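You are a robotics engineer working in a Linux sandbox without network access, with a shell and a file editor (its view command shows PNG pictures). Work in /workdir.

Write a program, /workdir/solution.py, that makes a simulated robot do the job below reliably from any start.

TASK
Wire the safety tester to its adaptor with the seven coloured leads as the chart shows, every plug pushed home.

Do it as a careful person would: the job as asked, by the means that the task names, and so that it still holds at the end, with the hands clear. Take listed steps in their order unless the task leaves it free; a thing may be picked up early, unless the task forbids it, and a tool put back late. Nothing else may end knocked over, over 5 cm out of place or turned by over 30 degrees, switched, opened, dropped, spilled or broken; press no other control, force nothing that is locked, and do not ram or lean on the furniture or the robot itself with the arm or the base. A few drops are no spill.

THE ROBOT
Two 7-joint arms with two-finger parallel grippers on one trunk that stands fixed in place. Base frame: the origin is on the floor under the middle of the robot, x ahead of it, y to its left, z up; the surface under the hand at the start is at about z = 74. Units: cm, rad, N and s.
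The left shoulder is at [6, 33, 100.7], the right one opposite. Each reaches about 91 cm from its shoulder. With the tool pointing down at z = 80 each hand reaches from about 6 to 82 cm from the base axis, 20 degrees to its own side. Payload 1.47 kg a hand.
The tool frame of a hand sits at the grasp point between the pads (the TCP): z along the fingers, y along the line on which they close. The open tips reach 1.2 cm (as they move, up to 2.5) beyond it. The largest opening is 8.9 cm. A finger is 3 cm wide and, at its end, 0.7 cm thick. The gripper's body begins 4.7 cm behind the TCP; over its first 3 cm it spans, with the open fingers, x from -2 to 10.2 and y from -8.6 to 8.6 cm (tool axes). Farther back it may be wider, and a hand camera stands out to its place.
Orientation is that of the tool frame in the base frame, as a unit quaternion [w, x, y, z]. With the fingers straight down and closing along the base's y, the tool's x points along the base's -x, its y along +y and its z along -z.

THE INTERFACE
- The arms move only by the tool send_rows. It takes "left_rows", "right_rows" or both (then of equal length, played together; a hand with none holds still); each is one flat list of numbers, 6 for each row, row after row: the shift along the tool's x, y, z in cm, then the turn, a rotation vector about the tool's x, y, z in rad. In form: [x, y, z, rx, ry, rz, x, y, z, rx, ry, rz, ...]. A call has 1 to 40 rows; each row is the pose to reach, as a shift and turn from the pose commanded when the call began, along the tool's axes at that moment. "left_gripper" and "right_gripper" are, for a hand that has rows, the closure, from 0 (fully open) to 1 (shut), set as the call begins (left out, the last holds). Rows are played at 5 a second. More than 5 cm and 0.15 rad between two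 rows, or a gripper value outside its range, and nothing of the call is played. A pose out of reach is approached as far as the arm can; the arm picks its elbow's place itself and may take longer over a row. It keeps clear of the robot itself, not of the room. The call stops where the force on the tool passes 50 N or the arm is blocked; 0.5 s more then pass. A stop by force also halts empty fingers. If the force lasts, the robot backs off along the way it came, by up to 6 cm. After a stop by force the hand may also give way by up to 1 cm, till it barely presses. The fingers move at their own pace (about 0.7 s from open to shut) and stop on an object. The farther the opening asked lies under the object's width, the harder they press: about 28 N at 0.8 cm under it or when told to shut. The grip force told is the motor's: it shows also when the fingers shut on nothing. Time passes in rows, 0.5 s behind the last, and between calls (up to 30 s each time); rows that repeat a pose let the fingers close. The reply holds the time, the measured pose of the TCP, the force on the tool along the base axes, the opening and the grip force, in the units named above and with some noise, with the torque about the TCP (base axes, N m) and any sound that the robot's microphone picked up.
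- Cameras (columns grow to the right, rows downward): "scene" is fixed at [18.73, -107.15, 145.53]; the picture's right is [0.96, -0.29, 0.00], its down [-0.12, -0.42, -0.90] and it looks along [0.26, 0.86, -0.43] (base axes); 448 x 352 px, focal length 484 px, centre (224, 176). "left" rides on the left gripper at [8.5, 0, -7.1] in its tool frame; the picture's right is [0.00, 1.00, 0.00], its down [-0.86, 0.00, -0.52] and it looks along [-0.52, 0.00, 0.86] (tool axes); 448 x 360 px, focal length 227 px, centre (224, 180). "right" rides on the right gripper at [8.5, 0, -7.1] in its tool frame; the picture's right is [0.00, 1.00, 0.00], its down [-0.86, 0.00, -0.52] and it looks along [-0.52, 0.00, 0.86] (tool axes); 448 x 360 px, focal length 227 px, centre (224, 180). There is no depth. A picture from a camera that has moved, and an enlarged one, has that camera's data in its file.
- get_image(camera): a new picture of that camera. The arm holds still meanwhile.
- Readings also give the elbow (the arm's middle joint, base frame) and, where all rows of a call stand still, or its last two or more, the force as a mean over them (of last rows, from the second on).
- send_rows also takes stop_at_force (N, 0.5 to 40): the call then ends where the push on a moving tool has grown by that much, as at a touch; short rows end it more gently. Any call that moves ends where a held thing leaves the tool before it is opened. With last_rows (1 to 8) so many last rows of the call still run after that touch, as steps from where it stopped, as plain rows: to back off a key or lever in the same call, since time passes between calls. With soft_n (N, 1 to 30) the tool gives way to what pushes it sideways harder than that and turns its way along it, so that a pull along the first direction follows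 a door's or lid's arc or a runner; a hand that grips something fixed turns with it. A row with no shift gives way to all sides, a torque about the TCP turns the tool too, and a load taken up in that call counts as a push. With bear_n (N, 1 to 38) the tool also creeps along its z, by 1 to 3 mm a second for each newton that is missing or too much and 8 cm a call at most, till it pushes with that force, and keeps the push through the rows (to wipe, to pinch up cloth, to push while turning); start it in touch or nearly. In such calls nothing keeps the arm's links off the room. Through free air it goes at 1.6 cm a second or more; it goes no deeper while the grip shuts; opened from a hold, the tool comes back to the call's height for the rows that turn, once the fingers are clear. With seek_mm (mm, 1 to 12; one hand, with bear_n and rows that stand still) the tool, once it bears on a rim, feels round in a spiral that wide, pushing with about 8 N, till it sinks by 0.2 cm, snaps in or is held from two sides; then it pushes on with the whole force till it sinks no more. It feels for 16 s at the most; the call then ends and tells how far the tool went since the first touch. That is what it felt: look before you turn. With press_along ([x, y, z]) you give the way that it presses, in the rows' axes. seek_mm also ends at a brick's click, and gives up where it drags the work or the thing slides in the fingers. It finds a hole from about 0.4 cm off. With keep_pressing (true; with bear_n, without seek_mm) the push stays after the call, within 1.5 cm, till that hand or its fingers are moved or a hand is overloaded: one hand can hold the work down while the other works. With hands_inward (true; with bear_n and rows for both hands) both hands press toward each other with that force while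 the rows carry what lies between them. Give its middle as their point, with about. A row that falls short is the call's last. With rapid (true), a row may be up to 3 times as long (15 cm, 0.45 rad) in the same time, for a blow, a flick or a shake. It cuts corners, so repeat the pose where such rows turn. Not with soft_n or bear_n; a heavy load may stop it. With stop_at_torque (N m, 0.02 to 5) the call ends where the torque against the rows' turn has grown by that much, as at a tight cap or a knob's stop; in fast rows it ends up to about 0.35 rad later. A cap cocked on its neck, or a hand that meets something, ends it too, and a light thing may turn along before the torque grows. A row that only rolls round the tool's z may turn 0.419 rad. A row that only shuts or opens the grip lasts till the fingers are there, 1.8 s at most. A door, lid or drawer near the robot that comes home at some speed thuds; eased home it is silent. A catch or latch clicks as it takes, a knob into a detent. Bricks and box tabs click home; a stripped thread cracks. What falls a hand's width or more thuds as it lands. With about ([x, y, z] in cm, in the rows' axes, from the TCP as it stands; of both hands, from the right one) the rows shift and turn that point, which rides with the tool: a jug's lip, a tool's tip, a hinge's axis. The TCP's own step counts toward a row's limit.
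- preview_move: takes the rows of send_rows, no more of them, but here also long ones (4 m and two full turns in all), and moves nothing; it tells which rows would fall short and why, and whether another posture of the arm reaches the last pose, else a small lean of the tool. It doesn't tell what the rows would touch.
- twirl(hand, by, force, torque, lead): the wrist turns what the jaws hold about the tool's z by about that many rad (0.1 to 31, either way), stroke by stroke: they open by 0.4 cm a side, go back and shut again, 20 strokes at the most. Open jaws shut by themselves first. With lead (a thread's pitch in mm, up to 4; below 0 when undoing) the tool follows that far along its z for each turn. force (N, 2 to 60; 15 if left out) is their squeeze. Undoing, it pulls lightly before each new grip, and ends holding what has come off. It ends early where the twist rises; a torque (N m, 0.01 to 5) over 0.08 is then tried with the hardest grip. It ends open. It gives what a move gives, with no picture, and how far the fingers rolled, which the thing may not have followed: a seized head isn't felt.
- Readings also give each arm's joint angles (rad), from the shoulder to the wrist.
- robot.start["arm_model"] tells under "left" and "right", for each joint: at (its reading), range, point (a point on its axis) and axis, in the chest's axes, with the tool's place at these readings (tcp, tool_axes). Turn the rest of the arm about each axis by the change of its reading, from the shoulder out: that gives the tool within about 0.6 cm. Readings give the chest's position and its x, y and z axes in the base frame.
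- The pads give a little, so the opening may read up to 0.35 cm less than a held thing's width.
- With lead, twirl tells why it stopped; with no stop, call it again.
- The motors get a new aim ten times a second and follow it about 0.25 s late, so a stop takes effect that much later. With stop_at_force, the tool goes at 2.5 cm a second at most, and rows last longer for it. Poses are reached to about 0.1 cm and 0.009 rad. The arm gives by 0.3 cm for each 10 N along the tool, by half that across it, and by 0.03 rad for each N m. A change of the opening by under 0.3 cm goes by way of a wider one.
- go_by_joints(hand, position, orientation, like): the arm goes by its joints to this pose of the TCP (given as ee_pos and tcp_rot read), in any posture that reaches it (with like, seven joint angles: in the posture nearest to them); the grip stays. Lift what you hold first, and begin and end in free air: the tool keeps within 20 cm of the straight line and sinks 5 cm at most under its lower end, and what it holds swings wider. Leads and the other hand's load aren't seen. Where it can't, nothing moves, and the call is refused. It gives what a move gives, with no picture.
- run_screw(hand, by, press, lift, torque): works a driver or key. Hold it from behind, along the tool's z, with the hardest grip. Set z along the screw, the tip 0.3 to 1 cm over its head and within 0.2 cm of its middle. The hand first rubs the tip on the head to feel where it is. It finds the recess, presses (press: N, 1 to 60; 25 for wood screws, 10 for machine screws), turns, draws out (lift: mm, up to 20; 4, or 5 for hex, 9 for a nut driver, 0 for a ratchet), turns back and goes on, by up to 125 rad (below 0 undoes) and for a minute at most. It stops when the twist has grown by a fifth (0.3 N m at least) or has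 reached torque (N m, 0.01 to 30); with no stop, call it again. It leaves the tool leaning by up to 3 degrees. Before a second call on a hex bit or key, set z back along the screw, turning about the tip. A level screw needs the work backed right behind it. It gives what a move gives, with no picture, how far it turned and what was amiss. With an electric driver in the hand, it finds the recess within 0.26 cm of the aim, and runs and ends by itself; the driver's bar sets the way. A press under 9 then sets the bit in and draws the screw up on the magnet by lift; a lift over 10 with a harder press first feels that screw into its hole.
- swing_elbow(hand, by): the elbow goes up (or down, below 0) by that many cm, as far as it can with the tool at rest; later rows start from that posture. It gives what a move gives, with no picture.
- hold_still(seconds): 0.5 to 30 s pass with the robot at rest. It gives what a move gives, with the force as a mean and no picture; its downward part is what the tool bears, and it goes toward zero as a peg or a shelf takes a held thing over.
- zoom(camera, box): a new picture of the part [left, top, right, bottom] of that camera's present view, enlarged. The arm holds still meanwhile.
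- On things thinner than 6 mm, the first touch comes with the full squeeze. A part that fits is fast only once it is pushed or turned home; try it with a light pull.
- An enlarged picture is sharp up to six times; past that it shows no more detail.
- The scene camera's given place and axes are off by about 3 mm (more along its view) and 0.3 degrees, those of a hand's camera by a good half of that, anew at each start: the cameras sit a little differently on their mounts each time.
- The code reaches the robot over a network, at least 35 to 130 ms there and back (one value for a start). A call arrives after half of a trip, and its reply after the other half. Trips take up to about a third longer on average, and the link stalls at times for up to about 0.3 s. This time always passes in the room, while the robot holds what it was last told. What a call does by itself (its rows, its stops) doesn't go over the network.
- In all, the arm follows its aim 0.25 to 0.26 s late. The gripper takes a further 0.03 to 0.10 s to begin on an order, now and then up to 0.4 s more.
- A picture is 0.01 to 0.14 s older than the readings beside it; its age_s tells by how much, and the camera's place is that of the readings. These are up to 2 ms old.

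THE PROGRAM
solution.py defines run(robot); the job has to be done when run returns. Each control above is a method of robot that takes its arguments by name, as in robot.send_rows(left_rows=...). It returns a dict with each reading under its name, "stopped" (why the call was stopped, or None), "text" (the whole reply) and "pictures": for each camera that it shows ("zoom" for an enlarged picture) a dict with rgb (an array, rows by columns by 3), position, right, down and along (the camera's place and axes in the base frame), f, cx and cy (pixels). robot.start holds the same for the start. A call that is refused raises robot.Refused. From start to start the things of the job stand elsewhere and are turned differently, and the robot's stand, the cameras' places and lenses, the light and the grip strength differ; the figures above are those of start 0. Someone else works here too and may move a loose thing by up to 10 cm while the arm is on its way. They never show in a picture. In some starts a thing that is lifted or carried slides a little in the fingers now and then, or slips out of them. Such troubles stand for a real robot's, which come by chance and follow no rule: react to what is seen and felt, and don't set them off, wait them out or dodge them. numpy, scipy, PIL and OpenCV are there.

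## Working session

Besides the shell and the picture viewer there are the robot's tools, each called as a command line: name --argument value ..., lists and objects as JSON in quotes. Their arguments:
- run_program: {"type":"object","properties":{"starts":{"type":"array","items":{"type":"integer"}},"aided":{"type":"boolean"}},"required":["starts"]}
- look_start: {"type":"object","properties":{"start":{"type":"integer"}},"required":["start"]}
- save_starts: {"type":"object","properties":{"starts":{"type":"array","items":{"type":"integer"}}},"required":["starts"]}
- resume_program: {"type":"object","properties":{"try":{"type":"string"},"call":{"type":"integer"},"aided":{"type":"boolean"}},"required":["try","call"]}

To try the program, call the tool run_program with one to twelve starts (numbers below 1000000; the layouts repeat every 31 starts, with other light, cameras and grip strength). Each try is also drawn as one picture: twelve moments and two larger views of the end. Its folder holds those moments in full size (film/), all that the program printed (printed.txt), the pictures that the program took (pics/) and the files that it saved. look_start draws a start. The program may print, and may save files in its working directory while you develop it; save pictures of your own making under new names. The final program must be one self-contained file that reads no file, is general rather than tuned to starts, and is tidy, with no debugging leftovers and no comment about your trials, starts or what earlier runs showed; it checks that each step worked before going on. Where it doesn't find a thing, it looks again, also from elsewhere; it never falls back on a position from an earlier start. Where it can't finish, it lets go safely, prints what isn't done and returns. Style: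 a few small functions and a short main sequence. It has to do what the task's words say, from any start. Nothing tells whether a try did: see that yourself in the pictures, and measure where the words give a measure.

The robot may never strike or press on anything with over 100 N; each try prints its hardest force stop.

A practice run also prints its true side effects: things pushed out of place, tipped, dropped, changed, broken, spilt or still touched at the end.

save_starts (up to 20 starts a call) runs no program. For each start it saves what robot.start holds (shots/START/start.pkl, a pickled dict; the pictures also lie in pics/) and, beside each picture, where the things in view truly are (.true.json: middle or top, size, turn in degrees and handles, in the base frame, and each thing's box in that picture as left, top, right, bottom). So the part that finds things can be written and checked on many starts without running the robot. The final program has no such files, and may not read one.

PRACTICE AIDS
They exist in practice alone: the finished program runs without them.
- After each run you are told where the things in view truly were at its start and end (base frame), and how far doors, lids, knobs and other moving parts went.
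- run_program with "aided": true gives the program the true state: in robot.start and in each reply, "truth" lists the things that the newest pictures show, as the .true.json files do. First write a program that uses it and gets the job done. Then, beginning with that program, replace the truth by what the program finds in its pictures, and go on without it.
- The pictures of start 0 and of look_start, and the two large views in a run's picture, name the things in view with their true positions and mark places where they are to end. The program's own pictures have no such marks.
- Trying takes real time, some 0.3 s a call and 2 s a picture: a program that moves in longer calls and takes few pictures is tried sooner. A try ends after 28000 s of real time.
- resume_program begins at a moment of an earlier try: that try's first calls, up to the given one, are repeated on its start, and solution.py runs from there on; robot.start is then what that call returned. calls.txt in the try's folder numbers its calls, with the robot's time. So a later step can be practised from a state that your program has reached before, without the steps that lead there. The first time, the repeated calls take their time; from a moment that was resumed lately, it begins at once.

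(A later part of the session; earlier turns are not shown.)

View /workdir/tmp/a.png

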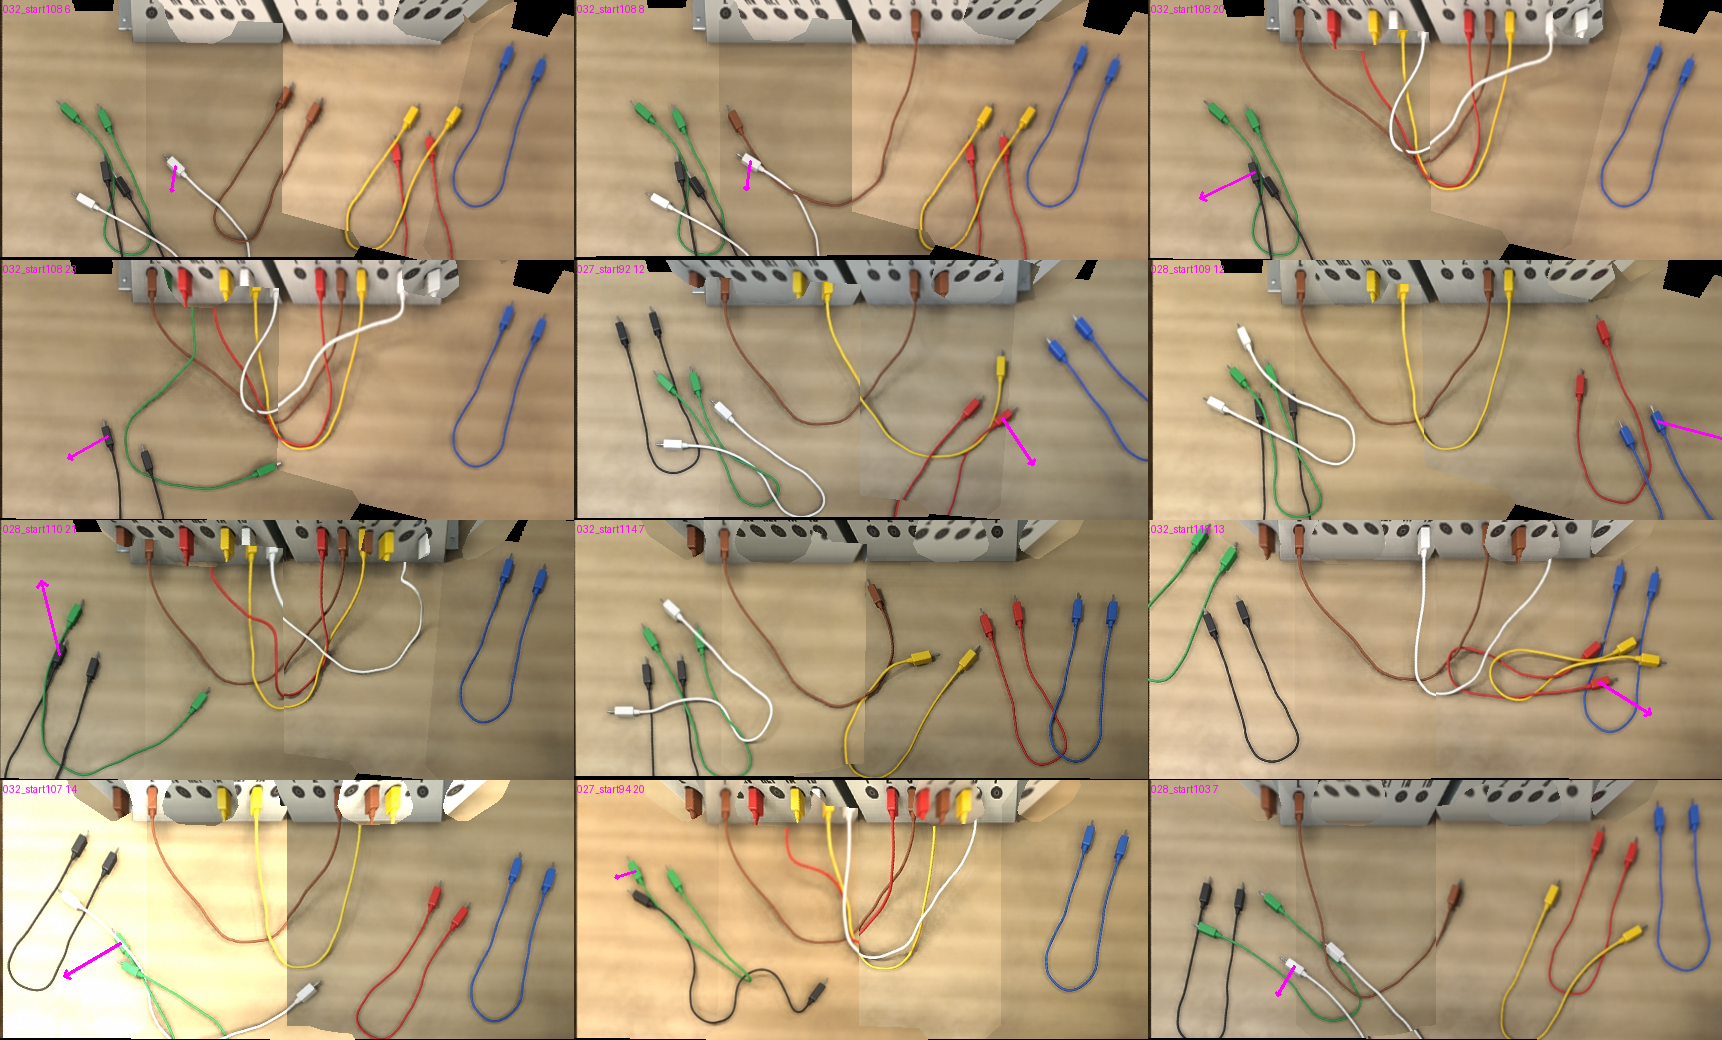

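```bash
cd /workdir && cp -r src src_v10 && wc -l src/* && cat build.sh final.sh odd.sh
```

```text
  105 src/10_head.py
  383 src/20_see.py
  230 src/30_move.py
  272 src/40_plan.py
  340 src/50_job.py
 1330 total
cd /workdir; cat src/[0-9]*.py dbg.py > solution.py; python3 -c "import solution"
# builds the program without the development logging
cd /workdir; cat src/[0-9]*.py | grep -vE '^\s*NOTE\(|# DEV' > ${1:-solution.py}
python3 - ${1:-solution.py} <<'PY'
import sys,ast,re,collections
s=open(sys.argv[1]).read(); t=ast.parse(s)
print('lines',s.count('\n'),'NOTE' in s)
for i,l in enumerate(s.split('\n'),1):
    if len(l)>120: print('long',i,len(l),l.strip()[:70])
words=collections.Counter(re.findall(r'[A-Za-z_]\w*',s))
for n in ast.walk(t):
    if isinstance(n,(ast.FunctionDef,ast.ClassDef)):
        if words[n.name]<2: print('unused',n.name)
        if isinstance(n,ast.FunctionDef):
            if n.end_lineno-n.lineno>22: print('big',n.name,n.end_lineno-n.lineno+1)
            loads={m.id for m in ast.walk(n) if isinstance(m,ast.Name) and isinstance(m.ctx,ast.Load)}
            for m in ast.walk(n):
                nm=m.id if isinstance(m,ast.Name) and isinstance(m.ctx,ast.Store) else m.arg if isinstance(m,ast.arg) else None
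                if nm and nm not in loads and nm not in('_','self'): print('unused local',n.name,nm)
    elif isinstance(n,ast.Name) and n.id.isupper() and words[n.id]<2: print('unused',n.id)
    elif isinstance(n,ast.alias) and words[n.asname or n.name]<2: print('unused import',n.name)
    elif isinstance(n,ast.Attribute) and isinstance(n.ctx,ast.Store) and len(re.findall(r'\.'+n.attr+r'\b',s))<2: print('unused attr',n.attr)
PY
# sh odd.sh 015 : only the steps that weren't routine
for d in $(ls -d runs/$1_* | sed 's/runs\///' | sort -t t -k3 -n); do case " $2 " in *" ${d##*start} "*) continue;; esac
python3 brief.py $d > tmp/b.txt; echo "== $d $(wc -l < tmp/b.txt) steps"
sed -E 's/( touch@[0-9]+\(press\))? P\b//g; s/ MEND//' tmp/b.txt | grep -vE '^[0-9]+/[0-9]+ [a-z]+>[LR] \([^)]*\)( for [a-z]+| nr)? [lr]f? (HOME|lay\([^)]*\))$' | cut -c1-200 | head -${3:-14}; done
```

```bash
cd /workdir && cat src/10_head.py src/40_plan.py
```

```text
"""Wires the safety tester to its adaptor with the seven leads.

The leads lie in a row and are wired from the inside of that row outward. Plugs that an earlier
lead's cable would bury are first swung aside. Each plug is found with the hand cameras, carried
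over and pushed in until it snaps home. One that no single hand can take all the way is passed on
over the bench, a hemmed-in one is drawn into the open. At the end every plug is pressed once more.
Lengths are in cm and angles in rad; a hand's pose is (x, y, z, yaw, lean).
"""
from collections import Counter
from contextlib import suppress
from functools import cached_property
from itertools import islice

import cv2
import numpy as np
from scipy.ndimage import map_coordinates, maximum_filter
from scipy.optimize import least_squares
from scipy.sparse.csgraph import breadth_first_order, minimum_spanning_tree
from scipy.spatial import KDTree
from scipy.spatial.transform import Rotation

# The chart: each lead's socket on the tester (L N PE HV RET TA TB) and on the adaptor (1 to 7).
TESTER = ("L", "N", "PE", "HV", "RET", "TA", "TB")
CHART = {"brown": ("L", 3), "blue": ("N", 1), "green": ("PE", 5), "red": ("HV", 2),
         "black": ("RET", 7), "yellow": ("TA", 4), "white": ("TB", 6)}
HANDS = ("left", "right")
SIDE = {"left": 1, "right": -1}
OTHER = {"left": "right", "right": "left"}

# The boxes.
BENCH_Z = 74.0
SOCKET_PITCH, SOCKET_RISE, ROW_OFFSET = 2.8, 4.5, 12.0
SOCKET_Z = BENCH_Z + SOCKET_RISE
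BOX_NAME = {"left": "tester", "right": "adaptor"}
BOX_HEIGHT = {"left": 12.2, "right": 9.0}
BOX_HALF_WIDTH, BOX_DEPTH = 11.3, 17.0

# A plug, measured from the middle of its body.
BODY_HALF, PIN = 1.38, 1.5
PLUG_Z, CABLE_Z = BENCH_Z + 0.6, BENCH_Z + 0.25

# The lead colours and bare metal, as log ratios of red, green and blue to the bench's wood.
TINTS = {"brown": (-0.13, -0.47, -0.57), "blue": (-1.02, -0.32, 0.54), "green": (-0.87, 0.13, -0.20),
         "red": (0.22, -0.79, -0.61), "black": (-0.95, -0.82, -0.58), "yellow": (0.30, 0.27, -0.68),
         "white": (0.30, 0.42, 0.66), "grey": (-0.22, -0.12, 0.06)}
MAY_LOOK_GREY, MAY_GLEAM = ("black", "white"), ("brown", "blue", "green", "black")
GAMMA = 2.2
WOOD_HUE = (0.15, -0.28)                       # log ratios of its red and blue to its green
BRIGHTEST, BURNT = np.log(np.float32([259, 252]))   # a channel's top level, and where it begins to clip

# The gripper.
FULL_OPENING, FINGER_REACH = 8.9, 2.5
WORK_GAP, RELEASE_GAP, WIDE_GAP = 2.4, 2.0, 6.0
CABLE_WIDTH, BODY_WIDTH, BODY_DIAGONAL = 0.1, (1.0, 1.35), (1.6, 1.8)
HOLDS = (-1.3, -2.0, 0.0, 1.9)   # where along a plug it may be gripped; only the first gets it into a socket
PICK_Z = BENCH_Z + FINGER_REACH + 0.4
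PINCH_Z = BENCH_Z + FINGER_REACH + 0.12
LOW_Z, HOVER_Z, CLEAR_Z, SURVEY_Z, HAUL_Z = (BENCH_Z + rise for rise in (10, 12.5, 17, 36, 55))

# Forces in N: one that ends a guarded move before a plug can pop out, and two that seat a plug.
GENTLE, FIRM, HARD = 5, 17, 22

# A cable's length, how far apart its plugs may be before one drags the other, and how far behind
# a plug it stays put when the plug is swung.
CABLE, SLACK, LEG = 43.0, 39.0, 17.0

# The arms, with the tool pointing down.
SHOULDER, NEAREST = (6.0, 33.0), 24.0
EASY_TURN, MOST_TURN, MOST_SKEW = 0.15, 4.5, 0.3
EASY_POSTURE = [0.35, -0.6, 0.25, 2.2, 0.1, 1.5, -2.6]


def heading(yaw):
    return np.array([np.cos(yaw), np.sin(yaw), 0.0])


def turned(yaw, pitch=0.0):
    """Axes that point along yaw, raised at the front by pitch."""
    c, s, p, q = np.cos(yaw), np.sin(yaw), np.cos(pitch), np.sin(pitch)
    return np.array([[c * p, -s, -c * q], [s * p, c, -s * q], [q, 0.0, p]])


def wrap(angle):
    return (angle + np.pi) % (2 * np.pi) - np.pi


def lattice(xs, ys, zs):
    return np.stack(np.meshgrid(xs, ys, zs, indexing="ij"), -1).astype(float)


def corners(xs, ys, zs):
    return lattice(xs, ys, zs).reshape(-1, 3)


def span(low, high, step):
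    return np.linspace(low, high, round((high - low) / step) + 1)


def within(value, *ranges):
    return any(low < value < high for low, high in ranges)


def apart(a, b):
    return np.linalg.norm((np.asarray(a) - b)[..., :2], axis=-1)



# ---------------------------------------------------------------- planning

GRIPPER_SHAPE = np.vstack([corners((-1.6, 1.6), (-2.7, 2.7), (-2.5, 0)),
                           corners((-1, 1), (-6.5, -4.5, 4.5, 6.5), 4.2),
                           corners((-3, 0, 2.3), span(-5.2, 5.2, 2.6), (4.5, 8)),
                           corners((-10.3, -7, 3.5, 5.7), (-2, 0, 2), 7.6),
                           corners((-10.3, -7), (-1.5, 1.5), 4.7)])
SOCKET_ROOM = 8.0

# How near to a wired lead a loose plug may not stay, how far from it that plug is laid, and how
# much farther the outer one of a pair.
TOO_NEAR, ROOMY, OUTER = 3.5, 5.0, 4.5


def fits(hand, pose, boxes):
    """Whether a hand gets to a pose on the bench without touching a box or the plugs in it."""
    shape = pose[:3] + GRIPPER_SHAPE @ turned(pose[3]).T
    return reaches(hand, pose) and all(
        box.distance(shape).min() > 0.5 and all(apart(pose[:3], box.socket(lead)) > SOCKET_ROOM for lead in box.filled)
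        for box in boxes.values())


def grip_on(plug, flip=0.0, hold=HOLDS[0]):
    """The pose that holds a plug by its body, with the fingertips over lying cables."""
    return pose_at(plug.place((hold, 0, PICK_Z - PLUG_Z)), plug.yaw + flip)


def eased_grip(hand, plug, flip, hold):
    """That grip for a hand: if it has to be askew, it is turned about the part of the plug between the pads."""
    return shifted(eased(hand, grip_on(plug, flip, hold / 2)), np.cos(flip) * hold / 2)


def ways_to(pose, boxes, skew=MOST_SKEW):
    """The ways to put a hand on a pose, as (hand, pose, flip): if need be a little askew or turned about."""
    ways = []
    for flip in (0, np.pi):
        for hand in sorted(HANDS, key=lambda hand: bearing(hand, pose)[1]):
            near = eased(hand, pose + (0, 0, 0, flip, 0))
            if abs(near[3] - pose[3] - flip) < skew and fits(hand, near, boxes):
                ways.append((hand, near, flip))
    return ways


def takers(seat):
    """The hands that reach a seated plug, the nearer first."""
    hands = sorted(HANDS, key=lambda hand: bearing(hand, seat)[1])
    return hands[:1] + [hand for hand in hands[1:] if bearing(hand, seat)[1] < reach(seat[2]) - 1.5]


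def neighbours(sight, plug):
    return [other for colour in CHART for other in sight.plugs(colour) if apart(other.at, plug.at) > 0.9]


def hindrance(sight, plug, hold):
    """How much hinders a grip on that part of a plug: cables across it, a twin's too, and plugs under a fingertip."""
    top = np.vstack([corners(span(-1.1, 1.1, 0.1), (-0.25, 0, 0.25), 0.55), corners(span(-2.8, -1.8, 0.05), 0, 0.1)])
    covered = top[sight.foreign(plug.colour, plug.place(top)) > 0.6, 0]
    on_body, in_grip = np.sum(covered > -BODY_HALF), np.sum(np.abs(covered - hold) < 1.9)
    along = span(-3.7, 2.3, 0.6)
    others = [other.place(corners(along, 0, 0)) for other in neighbours(sight, plug)]
    local = np.abs((np.reshape(others, (-1, len(along), 3)) - plug.place((hold, 0, 0))) @ turned(plug.yaw))
    near = (local[..., 0] < 1.8) & (local[..., 1] < np.where(along < -BODY_HALF, 1.0, 2.55))
    return (on_body > 3) + 2 * (in_grip // 4) + near.sum()


def has_colour(sight, colour, grip, flip, hold):
    """Whether the plug in a grip shows this lead's colour rather than another's."""
    held = Plug(colour, shifted(grip, -hold * np.cos(flip), up=PLUG_Z - PICK_Z)[:3], grip[3] + flip)
    top = held.place(np.vstack([corners(span(-1.3, 1, 0.1), 0, 0.55), corners(span(-2.6, -1.4, 0.1), 0, 0.25)]))
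    own = sight.share(colour, top) + sight.share("grey", top) * (colour in MAY_LOOK_GREY)
    NOTE('held own %.2f' % ((own - sight.foreign(colour, top)).mean() + 0.25))
    return (own - sight.foreign(colour, top)).mean() > 0.15


def clutter(sight, colour, pose):
    """The share of the bench between and under the fingers that cables take, but for the one along their middle."""
    window = corners(span(-1.8, 1.8, 0.15), span(-2, 2, 0.15), CABLE_Z - pose[2])
    points = pose[:3] + window @ turned(pose[3]).T
    return (sight.share("leads", points) - sight.share(colour, points) * (np.abs(window[:, 1]) < 0.7) > 0.5).mean()


def follow(sight, plug):
    """Points a cm apart on a plug's cable, each with the way back and for how many cm it was only guessed."""
    at, yaw, turns, guessed = plug.place((-2.3, 0, CABLE_Z - PLUG_Z)), plug.yaw, span(-0.6, 0.6, 0.06), 0
    while True:
        rays = at - np.array([np.outer(span(0.4, 2.4, 0.2), heading(yaw + turn)) for turn in turns])
        evidence = sight.share(plug.colour, rays).mean(1) - 0.2 * turns ** 2
        guessed += evidence.max() < 0.1
        yaw += turns[evidence.argmax()]
        at = at - heading(yaw)
        yield at, yaw, guessed


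def pinch_near(sight, colour, hand, pose, boxes):
    """The pose near a given one that has a cable, and no other, along the fingers; None if there is none."""
    def score(offset):
        near = shifted(pose, *offset[:2]) + (0, 0, 0, offset[2], 0)
        line = near[:3] + corners(span(-1.2, 1.2, 0.2), 0, CABLE_Z - PINCH_Z) @ turned(near[3]).T
        return sight.share(colour, line).mean() - 3 * clutter(sight, colour, near) - 0.05 * np.linalg.norm(offset), near

    scored = map(score, corners((-1.5, 0, 1.5), span(-2.7, 2.7, 0.18), span(-0.6, 0.6, 0.3)))
    return next((near for value, near in sorted(scored, key=lambda pair: -pair[0])
                 if value > 0.15 and fits(hand, near, boxes)), None)


def drape(boxes, colour):
    """Points that fill the part of the bench which a wired lead encloses, and a hand's room at its sockets."""
    first, last = (boxes[side].socket(colour) for side in SIDE)
    sag = 0.59 * np.sqrt(CABLE ** 2 - apart(first, last) ** 2)
    t = span(0, 1, 0.025)[:, None]
    row = first + (last - first) * t * t * (3 - 2 * t)
    disc = np.vstack([np.outer(span(1, 5, 1), heading(way)) for way in span(0, 6.2, 0.2)])
    return np.vstack([*np.linspace(row, row - (3.5 + 3 * sag * t * (1 - t)) * heading(0), 16),
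                      first + disc, last + disc])


def sweep(sight, plug, socket, riders):
    """Points that fill what a plug's cable sweeps on its way to a socket, if one of these plugs lies across it."""
    trace = np.array([at for at, _, guessed in islice(follow(sight, plug), 26) if guessed < 3])
    cable = np.vstack(np.linspace(trace[:-1], trace[1:], 10, endpoint=False))
    ridden = any(sight.share(rider.colour, cable) @ (apart(cable, rider.at) < 9) > 1 for rider in riders)
    return np.vstack(np.linspace(trace, socket, 30)) if ridden else np.empty((0, 3))


def clearance(zones, points):
    """How far points lie from these parts of the bench."""
    return KDTree(np.vstack([np.empty((0, 3)), *zones])[:, :2]).query(points[..., :2])[0]


def leeway(plug, socket, side, points):
    """How far points lie beside the way that a plug's cable takes to its socket, toward the other box."""
    way = socket - plug.place((-LEG, 0, 0))
    slope = way[1] / max(way[0], 15)
    offset = socket[1] - points[..., 1]
    return np.minimum(SIDE[side] * (offset + slope * (points[..., 0] - socket[0])) / np.hypot(1, slope),
                      SIDE[side] * offset + 3.5)


def inside_out(row):
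    """Every order that begins anywhere in a row and goes on with the next one to either side."""
    if len(row) == 1:
        return [row]
    return [order + row[:1] for order in inside_out(row[1:])] + [order + row[-1:] for order in inside_out(row[:-1])]


def wiring_order(boxes, plugs):
    """The order of the leads that takes the least swinging aside, and to which side each gives way."""
    middle = np.mean([box.middle[1] for box in boxes.values()])
    lane = {colour: np.mean([plug.place((-LEG / 2, 0, 0))[1] - middle for plug in plugs if plug.colour == colour]
                            or np.inf) for colour in CHART}
    buries = {colour: [plug for plug in plugs if clearance([drape(boxes, colour)], plug.at) < TOO_NEAR]
              for colour in CHART}

    def sides(order):
        return {colour: 1 if lane[colour] > lane[order[0]] else -1 for colour in order}

    def effort(order):
        swung = {plug.colour for place, colour in enumerate(order) for plug in buries[colour]
                 if plug.colour in order[place + 1:]}
        loads = [sum(max(40 - away * lane[colour], 10) for colour in swung if sides(order)[colour] == away)
                 for away in (1, -1)]
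        return np.linalg.norm(loads) + 0.1 * sum(abs(lane[colour]) for colour in order[:2])

    order = min(inside_out(sorted(CHART, key=lane.get)), key=effort)
    return order, sides(order)


def tries_at(tried, at):
    return sum(apart(spot, at) < 2 for spot in tried)


class Errand:
    """A loose plug with the box that it belongs in, its lead's other plug and the zones of earlier leads.

    With a side to give way to (1 or -1), the plug is to be swung out of their way rather than put in.
    Spots where the lead was already tried in vain are shunned.
    """

    def __init__(self, sight, boxes, plug, side, partner, zones, tried, away=0):
        self.sight, self.boxes, self.plug, self.side, self.partner = sight, boxes, plug, side, partner
        self.colour, self.zones, self.tried, self.away = plug.colour, zones, tried, away
        self.socket, self.anchor = boxes[side].socket(plug.colour), plug.place((-LEG, 0, 0))
        self.takers = HANDS if away else takers(grip_on(boxes[side].plug(self.colour)))
        self.ready = (not away and apart(partner.at, self.socket) < SLACK
                      and leeway(plug, self.socket, side, partner.at) > 1.5)
        self.failures = tries_at(tried, plug.at)

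    def revised(self, plug):
        return Errand(self.sight, self.boxes, plug, self.side, self.partner, self.zones, self.tried, self.away)

    def direct(self, hand, flip):
        return self.ready and hand in self.takers and not flip

    def grip(self):
        """The best way to take the plug, as (hand, flip); None if there is none."""
        ways = [(hand, flip) for hand, _, flip in ways_to(grip_on(self.plug), self.boxes)]
        return min(ways, default=None, key=lambda way: self.takers.index(way[0]) if self.direct(*way) else 2)

    def course(self, points):
        """The way from the cable's anchor to points."""
        return np.arctan2(points[..., 1] - self.anchor[1], points[..., 0] - self.anchor[0])

    def open_places(self, toll, neatness):
        """Bare spots that no earlier lead will bury, the best first; neat ones leave the cable stretched."""
        sight, outward = self.sight, SIDE[self.side]
        taken = cv2.blur(sight.plan("leads") - 0.7 * sight.plan(self.colour), (31, 21))[::4, ::4]
        grid, margin = sight.grid[::4, ::4], sight.margin[::4, ::4]
        depth, y, leg = self.socket[0] - grid[..., 0], grid[..., 1], apart(grid, self.anchor)
        poses = (*np.moveaxis(grid, -1, 0), self.course(grid))
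        wants = [(3, ROOMY + OUTER * (outward == self.away) - clearance(self.zones, grid)),
                 (0.3, 9 - margin), (3, 5 - margin), (20, 3.5 - margin), (0.5, 12 - depth),
                 (2, outward * (self.partner.at[1] - y) + 3),
                 (0.5, apart(grid, self.partner.at) - SLACK + 2), (0.6 * neatness, LEG - 1 - leg),
                 (0.2 * neatness, leg - LEG - 1),
                 (20 * neatness, -np.max([wrist_turn(taker, poses) for taker in self.takers], 0)),
                 *((2, 5.5 - apart(grid, other.at)) for other in neighbours(sight, self.plug)),
                 *((1.5, 5 - apart(grid, spot)) for spot in self.tried)]
        if self.away:
            wants += [(1, self.away * (self.plug.at[1] - y)),
                      (15 * neatness, outward * wrap(self.course(self.partner.at) - self.course(grid)) + 0.2)]
        else:
            other = OTHER[self.side]
            wants += [(2, 5.5 - leeway(self.partner, self.boxes[other].socket(self.colour), other, grid))]
        unmet = sum(weight * np.maximum(lack, 0) for weight, lack in wants)
        cost = unmet + 20 * taken + toll * apart(grid, self.plug.at)
        return grid.reshape(-1, 3)[np.argsort(cost, axis=None)[:1500]]

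    def resting_pose(self, hand, flip, hold):
        """Where a hand lays the plug down so that it can be taken to its socket from there."""
        for at in self.open_places(0.12, 1):
            for most in (1.3, 1.0, 0.7, 0.4, 0):
                laid = Plug(self.colour, at, np.clip(self.course(at), -most, most))
                pose = grip_on(laid, flip, hold)
                if (fits(hand, pose, self.boxes) and wrist_turn(hand, pose) > EASY_TURN
                        and any(reaches(taker, shifted(grip_on(laid), 3)) for taker in self.takers)):
                    return pose
        return None

    def pinches(self, most):
        """Free stretches of the cable up to that far behind the plug, as (hand, pose, flip, length)."""
        options = []
        for length, (at, yaw, guessed) in zip(range(3, most), follow(self.sight, self.plug)):
            pose = pose_at((*at[:2], PINCH_Z), yaw)
            cost = (60 * clutter(self.sight, self.colour, pose) + 0.2 * abs(length - 4) + 4 * guessed
                    + 3 * max(3 - self.sight.margin_at(at), 0) + 6 * tries_at(self.tried, at))
            options += [(cost + 0.3 * way[2], *way, length) for way in ways_to(pose, self.boxes)]
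        return [option[1:] for option in sorted(options, key=lambda option: option[0])]

    def tow_places(self, short):
        """Where to trail the plug: just a little back along its cable, or out to a bare spot."""
        if short:
            turns = sorted(span(-1.2, 1.2, 0.2), key=abs)
            places = [self.plug.at - far * heading(self.plug.yaw + turn) for far in (4, 6, 8) for turn in turns]
            others = neighbours(self.sight, self.plug)
            return [at for at in places if all(apart(at, other.at) > 3.5 for other in others)]
        return [at for at in self.open_places(0.15, 0) if apart(at, self.plug.at) > (6 if self.plug.match else 12)]

    def tow(self, places, hand, pinch, flip, length):
        """The way of a hand that trails the plug, on that length of its cable, to the first place that will do."""
        start = eased(hand, shifted(pinch, -2 * np.cos(flip), up=2))
        for at in places:
            way = self.plug.at - at
            laid = Plug(self.colour, at, np.arctan2(way[1], way[0]))
            end = pose_at(laid.place((-length, 0, start[2] - PLUG_Z)), laid.yaw + flip)
            if self.sight.margin_at(end) < 3 or not ways_to(grip_on(laid), self.boxes, skew=0.05):
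                continue
            path = glide(hand, start, end, 6)
            if abs(path[-1, 3] - path[0, 3]) < 2.5 and all(fits(hand, pose, self.boxes) for pose in (*path, end)):
                return [start, shifted(end, up=-0.7)]
        return None
```

```bash
cd /workdir && cat src/50_job.py
```

```text
# ---------------------------------------------------------------- the job

SURVEY_ZOOMS = ([15, 25, 240, 206], [208, 25, 433, 206])
HOVER_ZOOM, GRIP_ZOOM, SOCKET_ZOOM = [112, 60, 336, 240], [149, 170, 299, 290], [140, 105, 308, 240]

# Where the hands watch the bench from: how far before the panels, how far to each side, at what lean.
VIEWPOINTS = ((29, 21, 0.2), (26, 32, 0.25), (27, 19, -0.05))
MAX_STEPS, MAX_SWINGS, MAX_SETBACKS, PATIENCE = 100, 6, 4, 9


def locate_boxes(arms):
    """Spots both boxes from afar, then measures each with the camera of the hand on its side."""
    for x, spread, lean in ((44, 15, 0.45), (38, 20, 0.5), (50, 16, 0.55)):
        arms.move_both({hand: [pose_at((x, SIDE[hand] * spread, CLEAR_Z + 3), 0, lean)] for hand in HANDS}, WORK_GAP)
        boxes = spot_boxes([arms.look(hand, [0, 0, 448, 360]) for hand in HANDS])
        for hand in HANDS if boxes else ():
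            arms.approach(hand, pose_at(boxes[hand].middle + (-16, 0, 11.5), 0, 0.65))
            boxes[hand] = measure_box(arms.look(hand, SOCKET_ZOOM), boxes[hand])
        if boxes and all(boxes.values()):
            return boxes
    return None


class Wiring:
    """The state of the job and the steps that advance it."""

    def __init__(self, arms, boxes):
        self.arms, self.boxes = arms, boxes
        self.middle = (boxes["left"].middle + boxes["right"].middle) / 2
        self.order, self.away = [], {}
        self.swings, self.stalls, self.setbacks, self.laid = (Counter() for _ in range(4))
        self.tangled, self.tried = set(), {colour: [] for colour in CHART}

    def open_sides(self, colour):
        return [side for side in SIDE if colour not in self.boxes[side].filled]

    def missing(self):
        return [(colour, side) for colour in CHART for side in self.open_sides(colour)]

    # Looking

    def survey(self, back, spread, lean):
        arms, (x, y, _) = self.arms, self.middle
        watch = {hand: eased(hand, pose_at((x - back, y + SIDE[hand] * spread, SURVEY_Z), 0, lean)) for hand in HANDS}
        arms.move_both({hand: [arms.raised(hand), watch[hand]] for hand in HANDS}, WORK_GAP)
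        arms.mend_posture(watch)
        views = [arms.look(hand, zoom, self.boxes.values()) for hand in HANDS for zoom in SURVEY_ZOOMS]
        return Sight(views, (x - 46, y - 60), (x + 16, y + 56))

    def loose(self, sight, colour):
        plugs = [plug for plug in sight.plugs(colour) if tries_at(self.tried[colour], plug.at) < 3]
        return plugs[:len(self.open_sides(colour))]

    def inspect(self, hand, pose, zoom):
        return Sight([self.arms.look(hand, zoom, self.boxes.values())], pose[:2] - 12, pose[:2] + 12, close=True)

    def hover(self, hand, pose):
        """Looks at the bench from just above a grip."""
        self.arms.approach(hand, at_height(pose, CLEAR_Z), at_height(pose, HOVER_Z), gap=WORK_GAP)
        return self.inspect(hand, pose, HOVER_ZOOM)

    # Choosing

    def queue(self):
        return list(filter(self.open_sides, self.order))

    def stuck(self, colour):
        return self.setbacks[colour] >= MAX_SETBACKS

    def buried(self):
        """The zones of the leads that are in."""
        return [drape(self.boxes, colour) for colour in CHART if not self.open_sides(colour)]

    def errands(self, sight, colour, plugs, zones=(), away=0):
        """Allots a lead's loose plugs to the boxes, the one farther left to the tester."""
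        ends = dict(zip(self.open_sides(colour), sorted(plugs, key=lambda plug: -plug.at[1])))
        pair = {side: ends.get(side) or self.boxes[side].plug(colour) for side in SIDE}
        zones = [*self.buried(), *zones]
        return [Errand(sight, self.boxes, plug, side, pair[OTHER[side]], zones, self.tried[colour], away)
                for side, plug in ends.items()]

    def clearing_errand(self, sight):
        """The outermost plug that an earlier lead would bury or drag along, if any: it has to be swung aside."""
        queue = self.queue()
        leading = self.errands(sight, queue[0], self.loose(sight, queue[0]))
        for place, colour in list(enumerate(queue))[:0:-1]:
            plugs, away = self.loose(sight, colour), self.away[colour]
            zones = [drape(self.boxes, earlier) for earlier in queue[:place]]
            zones += [sweep(sight, errand.plug, errand.socket, plugs) for errand in leading]
            errands = self.errands(sight, colour, plugs, zones, away)[::away]
            rooms = [clearance(zones, errand.plug.at) for errand in errands]
            if min(rooms, default=np.inf) < TOO_NEAR and self.swings[colour] < MAX_SWINGS:
                NOTE('astride', colour, [len(zone) for zone in zones[place:]], rooms)
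                self.swings[colour] += 1
                return errands[0] if rooms[0] < TOO_NEAR + OUTER else errands[-1]
        return None

    def wiring_errand(self, sight):
        """The next lead's plug to move now. If one isn't seen from anywhere, its cable's end stands in."""
        colour = self.queue()[0]
        sides = self.open_sides(colour)
        if self.stalls[colour] % PATIENCE == 0:
            self.tried[colour].clear()
        self.stalls[colour] += 1
        for viewpoint in VIEWPOINTS[1:]:
            if len(self.loose(sight, colour)) < len(sides):
                sight = self.survey(*viewpoint)
        plugs = self.loose(sight, colour)
        if len(plugs) < len(sides):
            plugs.append(sight.far_end(colour, plugs[0].at if plugs else self.boxes[OTHER[sides[0]]].socket(colour)))
            NOTE('far end', colour, plugs[-1] and (plugs[-1].at, plugs[-1].yaw))
        errand = max(self.errands(sight, colour, filter(None, plugs)), default=None, key=lambda errand: (
            (errand.plug.match > 0) == self.stalls[colour] % 2, errand.ready,
            -errand.failures - (0 if errand.ready else self.laid[colour, errand.side]),
            apart(errand.plug.at, errand.socket)))
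        self.setbacks[colour] += not (errand and errand.plug.match and not errand.failures)
        return errand

    # Handling

    def step(self):
        """Moves one plug: out of an earlier lead's way, home if it can go there, else to a better place."""
        sight = self.survey(*VIEWPOINTS[0])
        plugs = [plug for colour in CHART for plug in self.loose(sight, colour)]
        NOTE('loose', ' '.join('%s(%.0f,%.0f %.1f m%.1f)' % (p.colour[:3], *p.at[:2], p.yaw, p.match) for p in plugs))
        if not self.order:
            self.order, self.away = wiring_order(self.boxes, plugs)
            NOTE('order', self.order, self.away)
        self.order.sort(key=lambda colour: self.stalls[colour] // (2 * PATIENCE))
        self.tangled |= {plug.colour for plug in plugs if clearance(self.buried(), plug.at) < 1}
        if self.stuck(self.queue()[0]) and len(self.open_sides(self.queue()[0])) == 1:
            self.unplug(sight, self.queue()[0])
            return
        errand = self.clearing_errand(sight) or self.wiring_errand(sight)
        if errand and not self.fetch(errand):
            errand.tried.append(errand.plug.at)

    def fetch(self, errand, looks=2):
        """Takes a close look at a plug and delivers it; true if it went home.

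        A hemmed-in plug is first drawn back a little, then gripped as best it can be, then drawn far out.
        """
        NOTE('advance', errand.colour, errand.side, errand.plug.at, '%.2f' % errand.plug.yaw, 'ready', errand.ready, errand.grip(), errand.takers, 'stalls', self.stalls[errand.colour], 'fails', errand.failures, 'for', self.queue()[0], 'tangled', errand.colour in self.tangled)
        if not errand.plug.match or not errand.grip() or errand.failures > 1:
            self.draw_out(errand, short=errand.plug.match > 0 and not errand.failures)
            return False
        hand, flip = errand.grip()
        close = self.hover(hand, eased(hand, grip_on(errand.plug, flip)))
        plug = min(close.plugs(errand.colour), key=lambda seen: apart(seen.at, errand.plug.at), default=None)
        if plug is None or apart(plug.at, errand.plug.at) > 3.5:
            NOTE('moved', plug and (plug.at, plug.yaw))
            return False
        if apart(plug.at, errand.plug.at) > 2 or abs(wrap(plug.yaw - errand.plug.yaw)) > 0.5:
            NOTE('moved', plug and (plug.at, plug.yaw))
            return looks > 1 and self.fetch(errand.revised(plug), looks - 1)
        grips = {hold: eased_grip(hand, plug, flip, hold) for hold in HOLDS}
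        hold = min((hold for hold in HOLDS if hold == HOLDS[0] or fits(hand, grips[hold], self.boxes)),
                   key=lambda hold: hindrance(close, plug, hold))
        NOTE('close', plug.at, '%.2f m%.2f' % (plug.yaw, plug.match), 'hold', hold, 'hindrance', [hindrance(close, plug, h) for h in HOLDS])
        if hindrance(close, plug, hold) and not errand.failures:
            self.draw_out(errand.revised(plug), short=True)
            return False
        if not self.take(hand, grips[hold], flip, hold, errand.colour):
            self.arms.let_go(hand)
            return False
        if self.stuck(errand.colour) and len(self.open_sides(errand.colour)) == 2:
            errand = self.haul(errand.sight, hand, errand.colour, flip)
        return self.deliver(errand, hand, grips[hold], flip, hold)

    def deliver(self, errand, hand, grip, flip=0, hold=HOLDS[0]):
        """Takes a held plug to its socket if it can go there from this grip, else to a better place; true if home."""
        if hold == HOLDS[0] and errand.direct(hand, flip) and self.plug_in(hand, errand.colour, errand.side):
            return True
        self.lay_down(hand, errand.resting_pose(hand, flip, hold), grip, flip)
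        self.laid[errand.colour, errand.side] += not errand.away
        return False

    def take(self, hand, grip, flip, hold, colour):
        """Grips a plug, checks its width and colour and slides it out from under anything on its other end."""
        if not within(self.arms.close_on(hand, grip), BODY_WIDTH, BODY_DIAGONAL):
            return False
        out = np.cos(flip) * np.sign(hold)
        self.arms.wary = colour in self.tangled
        return (has_colour(self.inspect(hand, grip, GRIP_ZOOM), colour, grip, flip, hold)
                and self.arms.move(hand, shifted(grip, 2 * out, up=0.6), shifted(grip, 3 * out, up=3), step=2))

    def carry(self, hand, goal, height, run_in=0.0):
        """Takes what a hand holds over to a pose, above the other plugs and well in front of the boxes.

        A tangled lead is kept low, so that it lifts no other.
        """
        here, lane = self.arms.goal[hand], self.middle[0] - 10
        height = LOW_Z if self.arms.wary else height
        over = [eased(hand, pose_at((min(pose[0], lane), pose[1], height), pose[3]))
                for pose in (here, shifted(goal, -run_in))]
        lifted = at_height(here, max(height - 4, here[2] + 1.5))
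        return self.arms.approach(hand, lifted, *over, shifted(goal, up=1.5), goal, step=3.2)

    def lay_down(self, hand, pose, origin, flip):
        """Lays the held plug at a pose, trailing its cable; if that won't let it get there, back where it was."""
        arms, run_in = self.arms, 4 * np.cos(flip)
        for place in (pose, origin):
            if place is not None and arms.holds(hand) and self.carry(hand, shifted(place, up=2), HOVER_Z, run_in):
                break
        NOTE('lay_down', place, 'gap %.2f' % arms.gap(hand), place is pose)
        arms.set_down(hand)

    def plug_in(self, hand, colour, side):
        """Feels the held plug into its socket and pushes until it snaps; else backs off with it."""
        arms, box = self.arms, self.boxes[side]
        seat = grip_on(box.plug(colour))
        ready = shifted(seat, -PIN - 0.8, up=0.1)
        if not self.carry(hand, ready, CLEAR_Z) or arms.gap(hand) < BODY_WIDTH[0]:
            NOTE('lost on the way gap %.2f' % arms.gap(hand), arms.reading[f"{hand}_force"])
            return False
        arms.trim(hand, ready)
        if not arms.insert(hand, seat):
            arms.look(hand, [168, 215, 280, 305])  # DEV
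            arms.move(hand, shifted(ready, -1), step=1.5)
            return False
        NOTE('seated', (arms.pose(hand) - seat)[:4])
        box.middle[1] += 0.7 * np.clip(arms.pose(hand)[1] - seat[1], -0.2, 0.2)
        box.filled.add(colour)
        self.stalls[colour] -= self.stalls[colour] % PATIENCE
        self.setbacks[colour] = 0
        arms.let_go(hand, RELEASE_GAP)
        return True

    def draw_out(self, errand, short):
        """Pulls a plug that can't be gripped into the open by a free stretch of its cable."""
        pinches = errand.pinches(13 if short else 27)[:8]
        places = errand.tow_places(short)
        tows = ((pinch, errand.tow(places, *pinch)) for pinch in pinches)
        pinch, path = next((tow for tow in tows if tow[1]), (None, None))
        NOTE('draw_out', errand.colour, len(pinches), pinch, path and path[-1])
        if path is None:
            return
        arms, (hand, spot, _, _) = self.arms, pinch
        pose = pinch_near(self.hover(hand, spot), errand.colour, hand, spot, self.boxes)
        held = pose is not None and within(arms.close_on(hand, pose), (CABLE_WIDTH, BODY_WIDTH[1]))
        arms.wary = True
        if not (held and arms.approach(hand, *path, step=1.5)):
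            errand.tried.append(spot[:3])
        NOTE('towed', held, 'evidence %.2f' % (pose is not None), arms.pose(hand), arms.reading['stopped'])
        arms.let_go(hand)

    def haul(self, sight, hand, colour, flip=0):
        """Lifts the held plug up and aside until its lead hangs clear of the others, and trails that back in.

        Gives the errand that is left for the plug.
        """
        arms, away, (x, y, _) = self.arms, SIDE[hand], self.middle
        here, arms.wary, self.setbacks[colour] = arms.goal[hand], True, 0
        out = [pose_at((min(here[0], x - 10), here[1], LOW_Z), here[3]),
               pose_at((SHOULDER[0] + NEAREST + 4, y + away * 41, HAUL_Z), flip)]
        back = [pose_at((x - 11, y + away * 32, HAUL_Z - 6), flip, 0.5 * (not flip)),
                pose_at((x - 14, y + away * 4, CLEAR_Z + 3), flip)]
        free = arms.approach(hand, *(eased(hand, pose) for pose in out), step=3.2)
        NOTE('hauled', free, arms.pose(hand), arms.reading[f"{hand}_force"])
        arms.robot.get_image(camera="scene")  # DEV
        arms.approach(hand, *(eased(hand, pose) for pose in (back if free else back[1:])), step=3.2)
        arms.robot.get_image(camera="scene")  # DEV
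        ends = [Plug(colour, (x - 18, y + away * aside, PLUG_Z), 0) for aside in (4, 30)]
        errand = self.errands(sight, colour, ends)[::away][-1]
        NOTE('advance', colour, errand.side, errand.plug.at, '0.0 ready', errand.ready, (hand, 0), 'rescue for', colour)
        return errand

    def take_seated(self, box, colour):
        """Takes hold of a plug that went in and gives the hand; if it isn't there, it counts as loose again."""
        arms, seat = self.arms, grip_on(box.plug(colour))
        hand = takers(seat)[0]
        arms.approach(hand, arms.raised(hand), at_height(seat, CLEAR_Z), gap=RELEASE_GAP)
        for depth in (0, 0.5):
            if arms.close_on(hand, shifted(seat, up=-depth)) > BODY_WIDTH[0]:
                return hand
            NOTE('press', colour, box.side, 'gap %.2f' % arms.gap(hand), (arms.pose(hand) - seat)[:4])
            arms.let_go(hand, RELEASE_GAP)
        box.filled.remove(colour)
        return None

    def unplug(self, sight, colour):
        """Pulls the one plug of a stuck lead out again, to haul the other one free by it."""
        arms, box = self.arms, self.boxes[OTHER[self.open_sides(colour)[0]]]
        NOTE('advance', colour, box.side, box.socket(colour), '0.0 ready False rescue for', colour)
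        hand, self.setbacks[colour] = self.take_seated(box, colour), 0
        if hand is None:
            return
        if arms.holds(hand) and arms.move(hand, shifted(arms.goal[hand], -2 * PIN), step=0.3, stop_at_force=HARD):
            box.filled.remove(colour)
            NOTE('unplugged', colour, box.side, 'gap %.2f' % arms.gap(hand))
        if arms.holds(hand) and colour not in box.filled:
            spare = shifted(at_height(arms.goal[hand], PICK_Z), -10)
            self.deliver(self.haul(sight, hand, colour), hand, spare)
        else:
            arms.let_go(hand, RELEASE_GAP)

    def press_all(self):
        """Presses each plug that went in once more."""
        for box in self.boxes.values():
            for colour in sorted(box.filled, key=lambda colour: box.socket(colour)[1]):
                if hand := self.take_seated(box, colour):
                    if self.arms.holds(hand):
                        self.arms.press(hand, grip_on(box.plug(colour)), FIRM)
                    NOTE('press', colour, box.side, 'gap %.2f' % self.arms.gap(hand), (self.arms.pose(hand) - grip_on(box.plug(colour)))[:4])
                    self.arms.let_go(hand, RELEASE_GAP)

    def complete(self):
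        """Works until all plugs are in; goes over them then, and whenever one may have been pulled."""
        for _ in range(MAX_STEPS):
            if any(self.arms.gap(hand) < CABLE_WIDTH for hand in HANDS):
                print("A gripper doesn't open any more.")
                return
            if self.missing() and not self.arms.strained:
                self.step()
                continue
            self.arms.strained = False
            self.press_all()
            if not (self.missing() or self.arms.strained):
                return


def run(robot):
    arms, job = Arms(robot), None
    try:
        arms.mend_posture(REST)
        boxes = locate_boxes(arms)
        if boxes:
            job = Wiring(arms, boxes)
            job.complete()
    except robot.Refused as refusal:
        print("The robot refused a move:", refusal)
    arms.park()
    if job is None:
        print("Not done: the tester and the adaptor weren't found.")
    elif job.missing():
        print("Not plugged in:", ", ".join(f"{colour} at the {BOX_NAME[side]}" for colour, side in job.missing()))
    else:
        print("All fourteen plugs are home.")
```

```bash
cd /workdir && sh build.sh && timeout 400 python3 fake.py runs/014_start13 1.2 6 2>&1 | tail -8
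```

```text
Not plugged in: brown at the tester, brown at the adaptor, blue at the tester, blue at the adaptor, green at the tester, green at the adaptor, red at the tester, red at the adaptor, black at the tester, black at the adaptor, yellow at the tester, yellow at the adaptor, white at the tester, white at the adaptor
```

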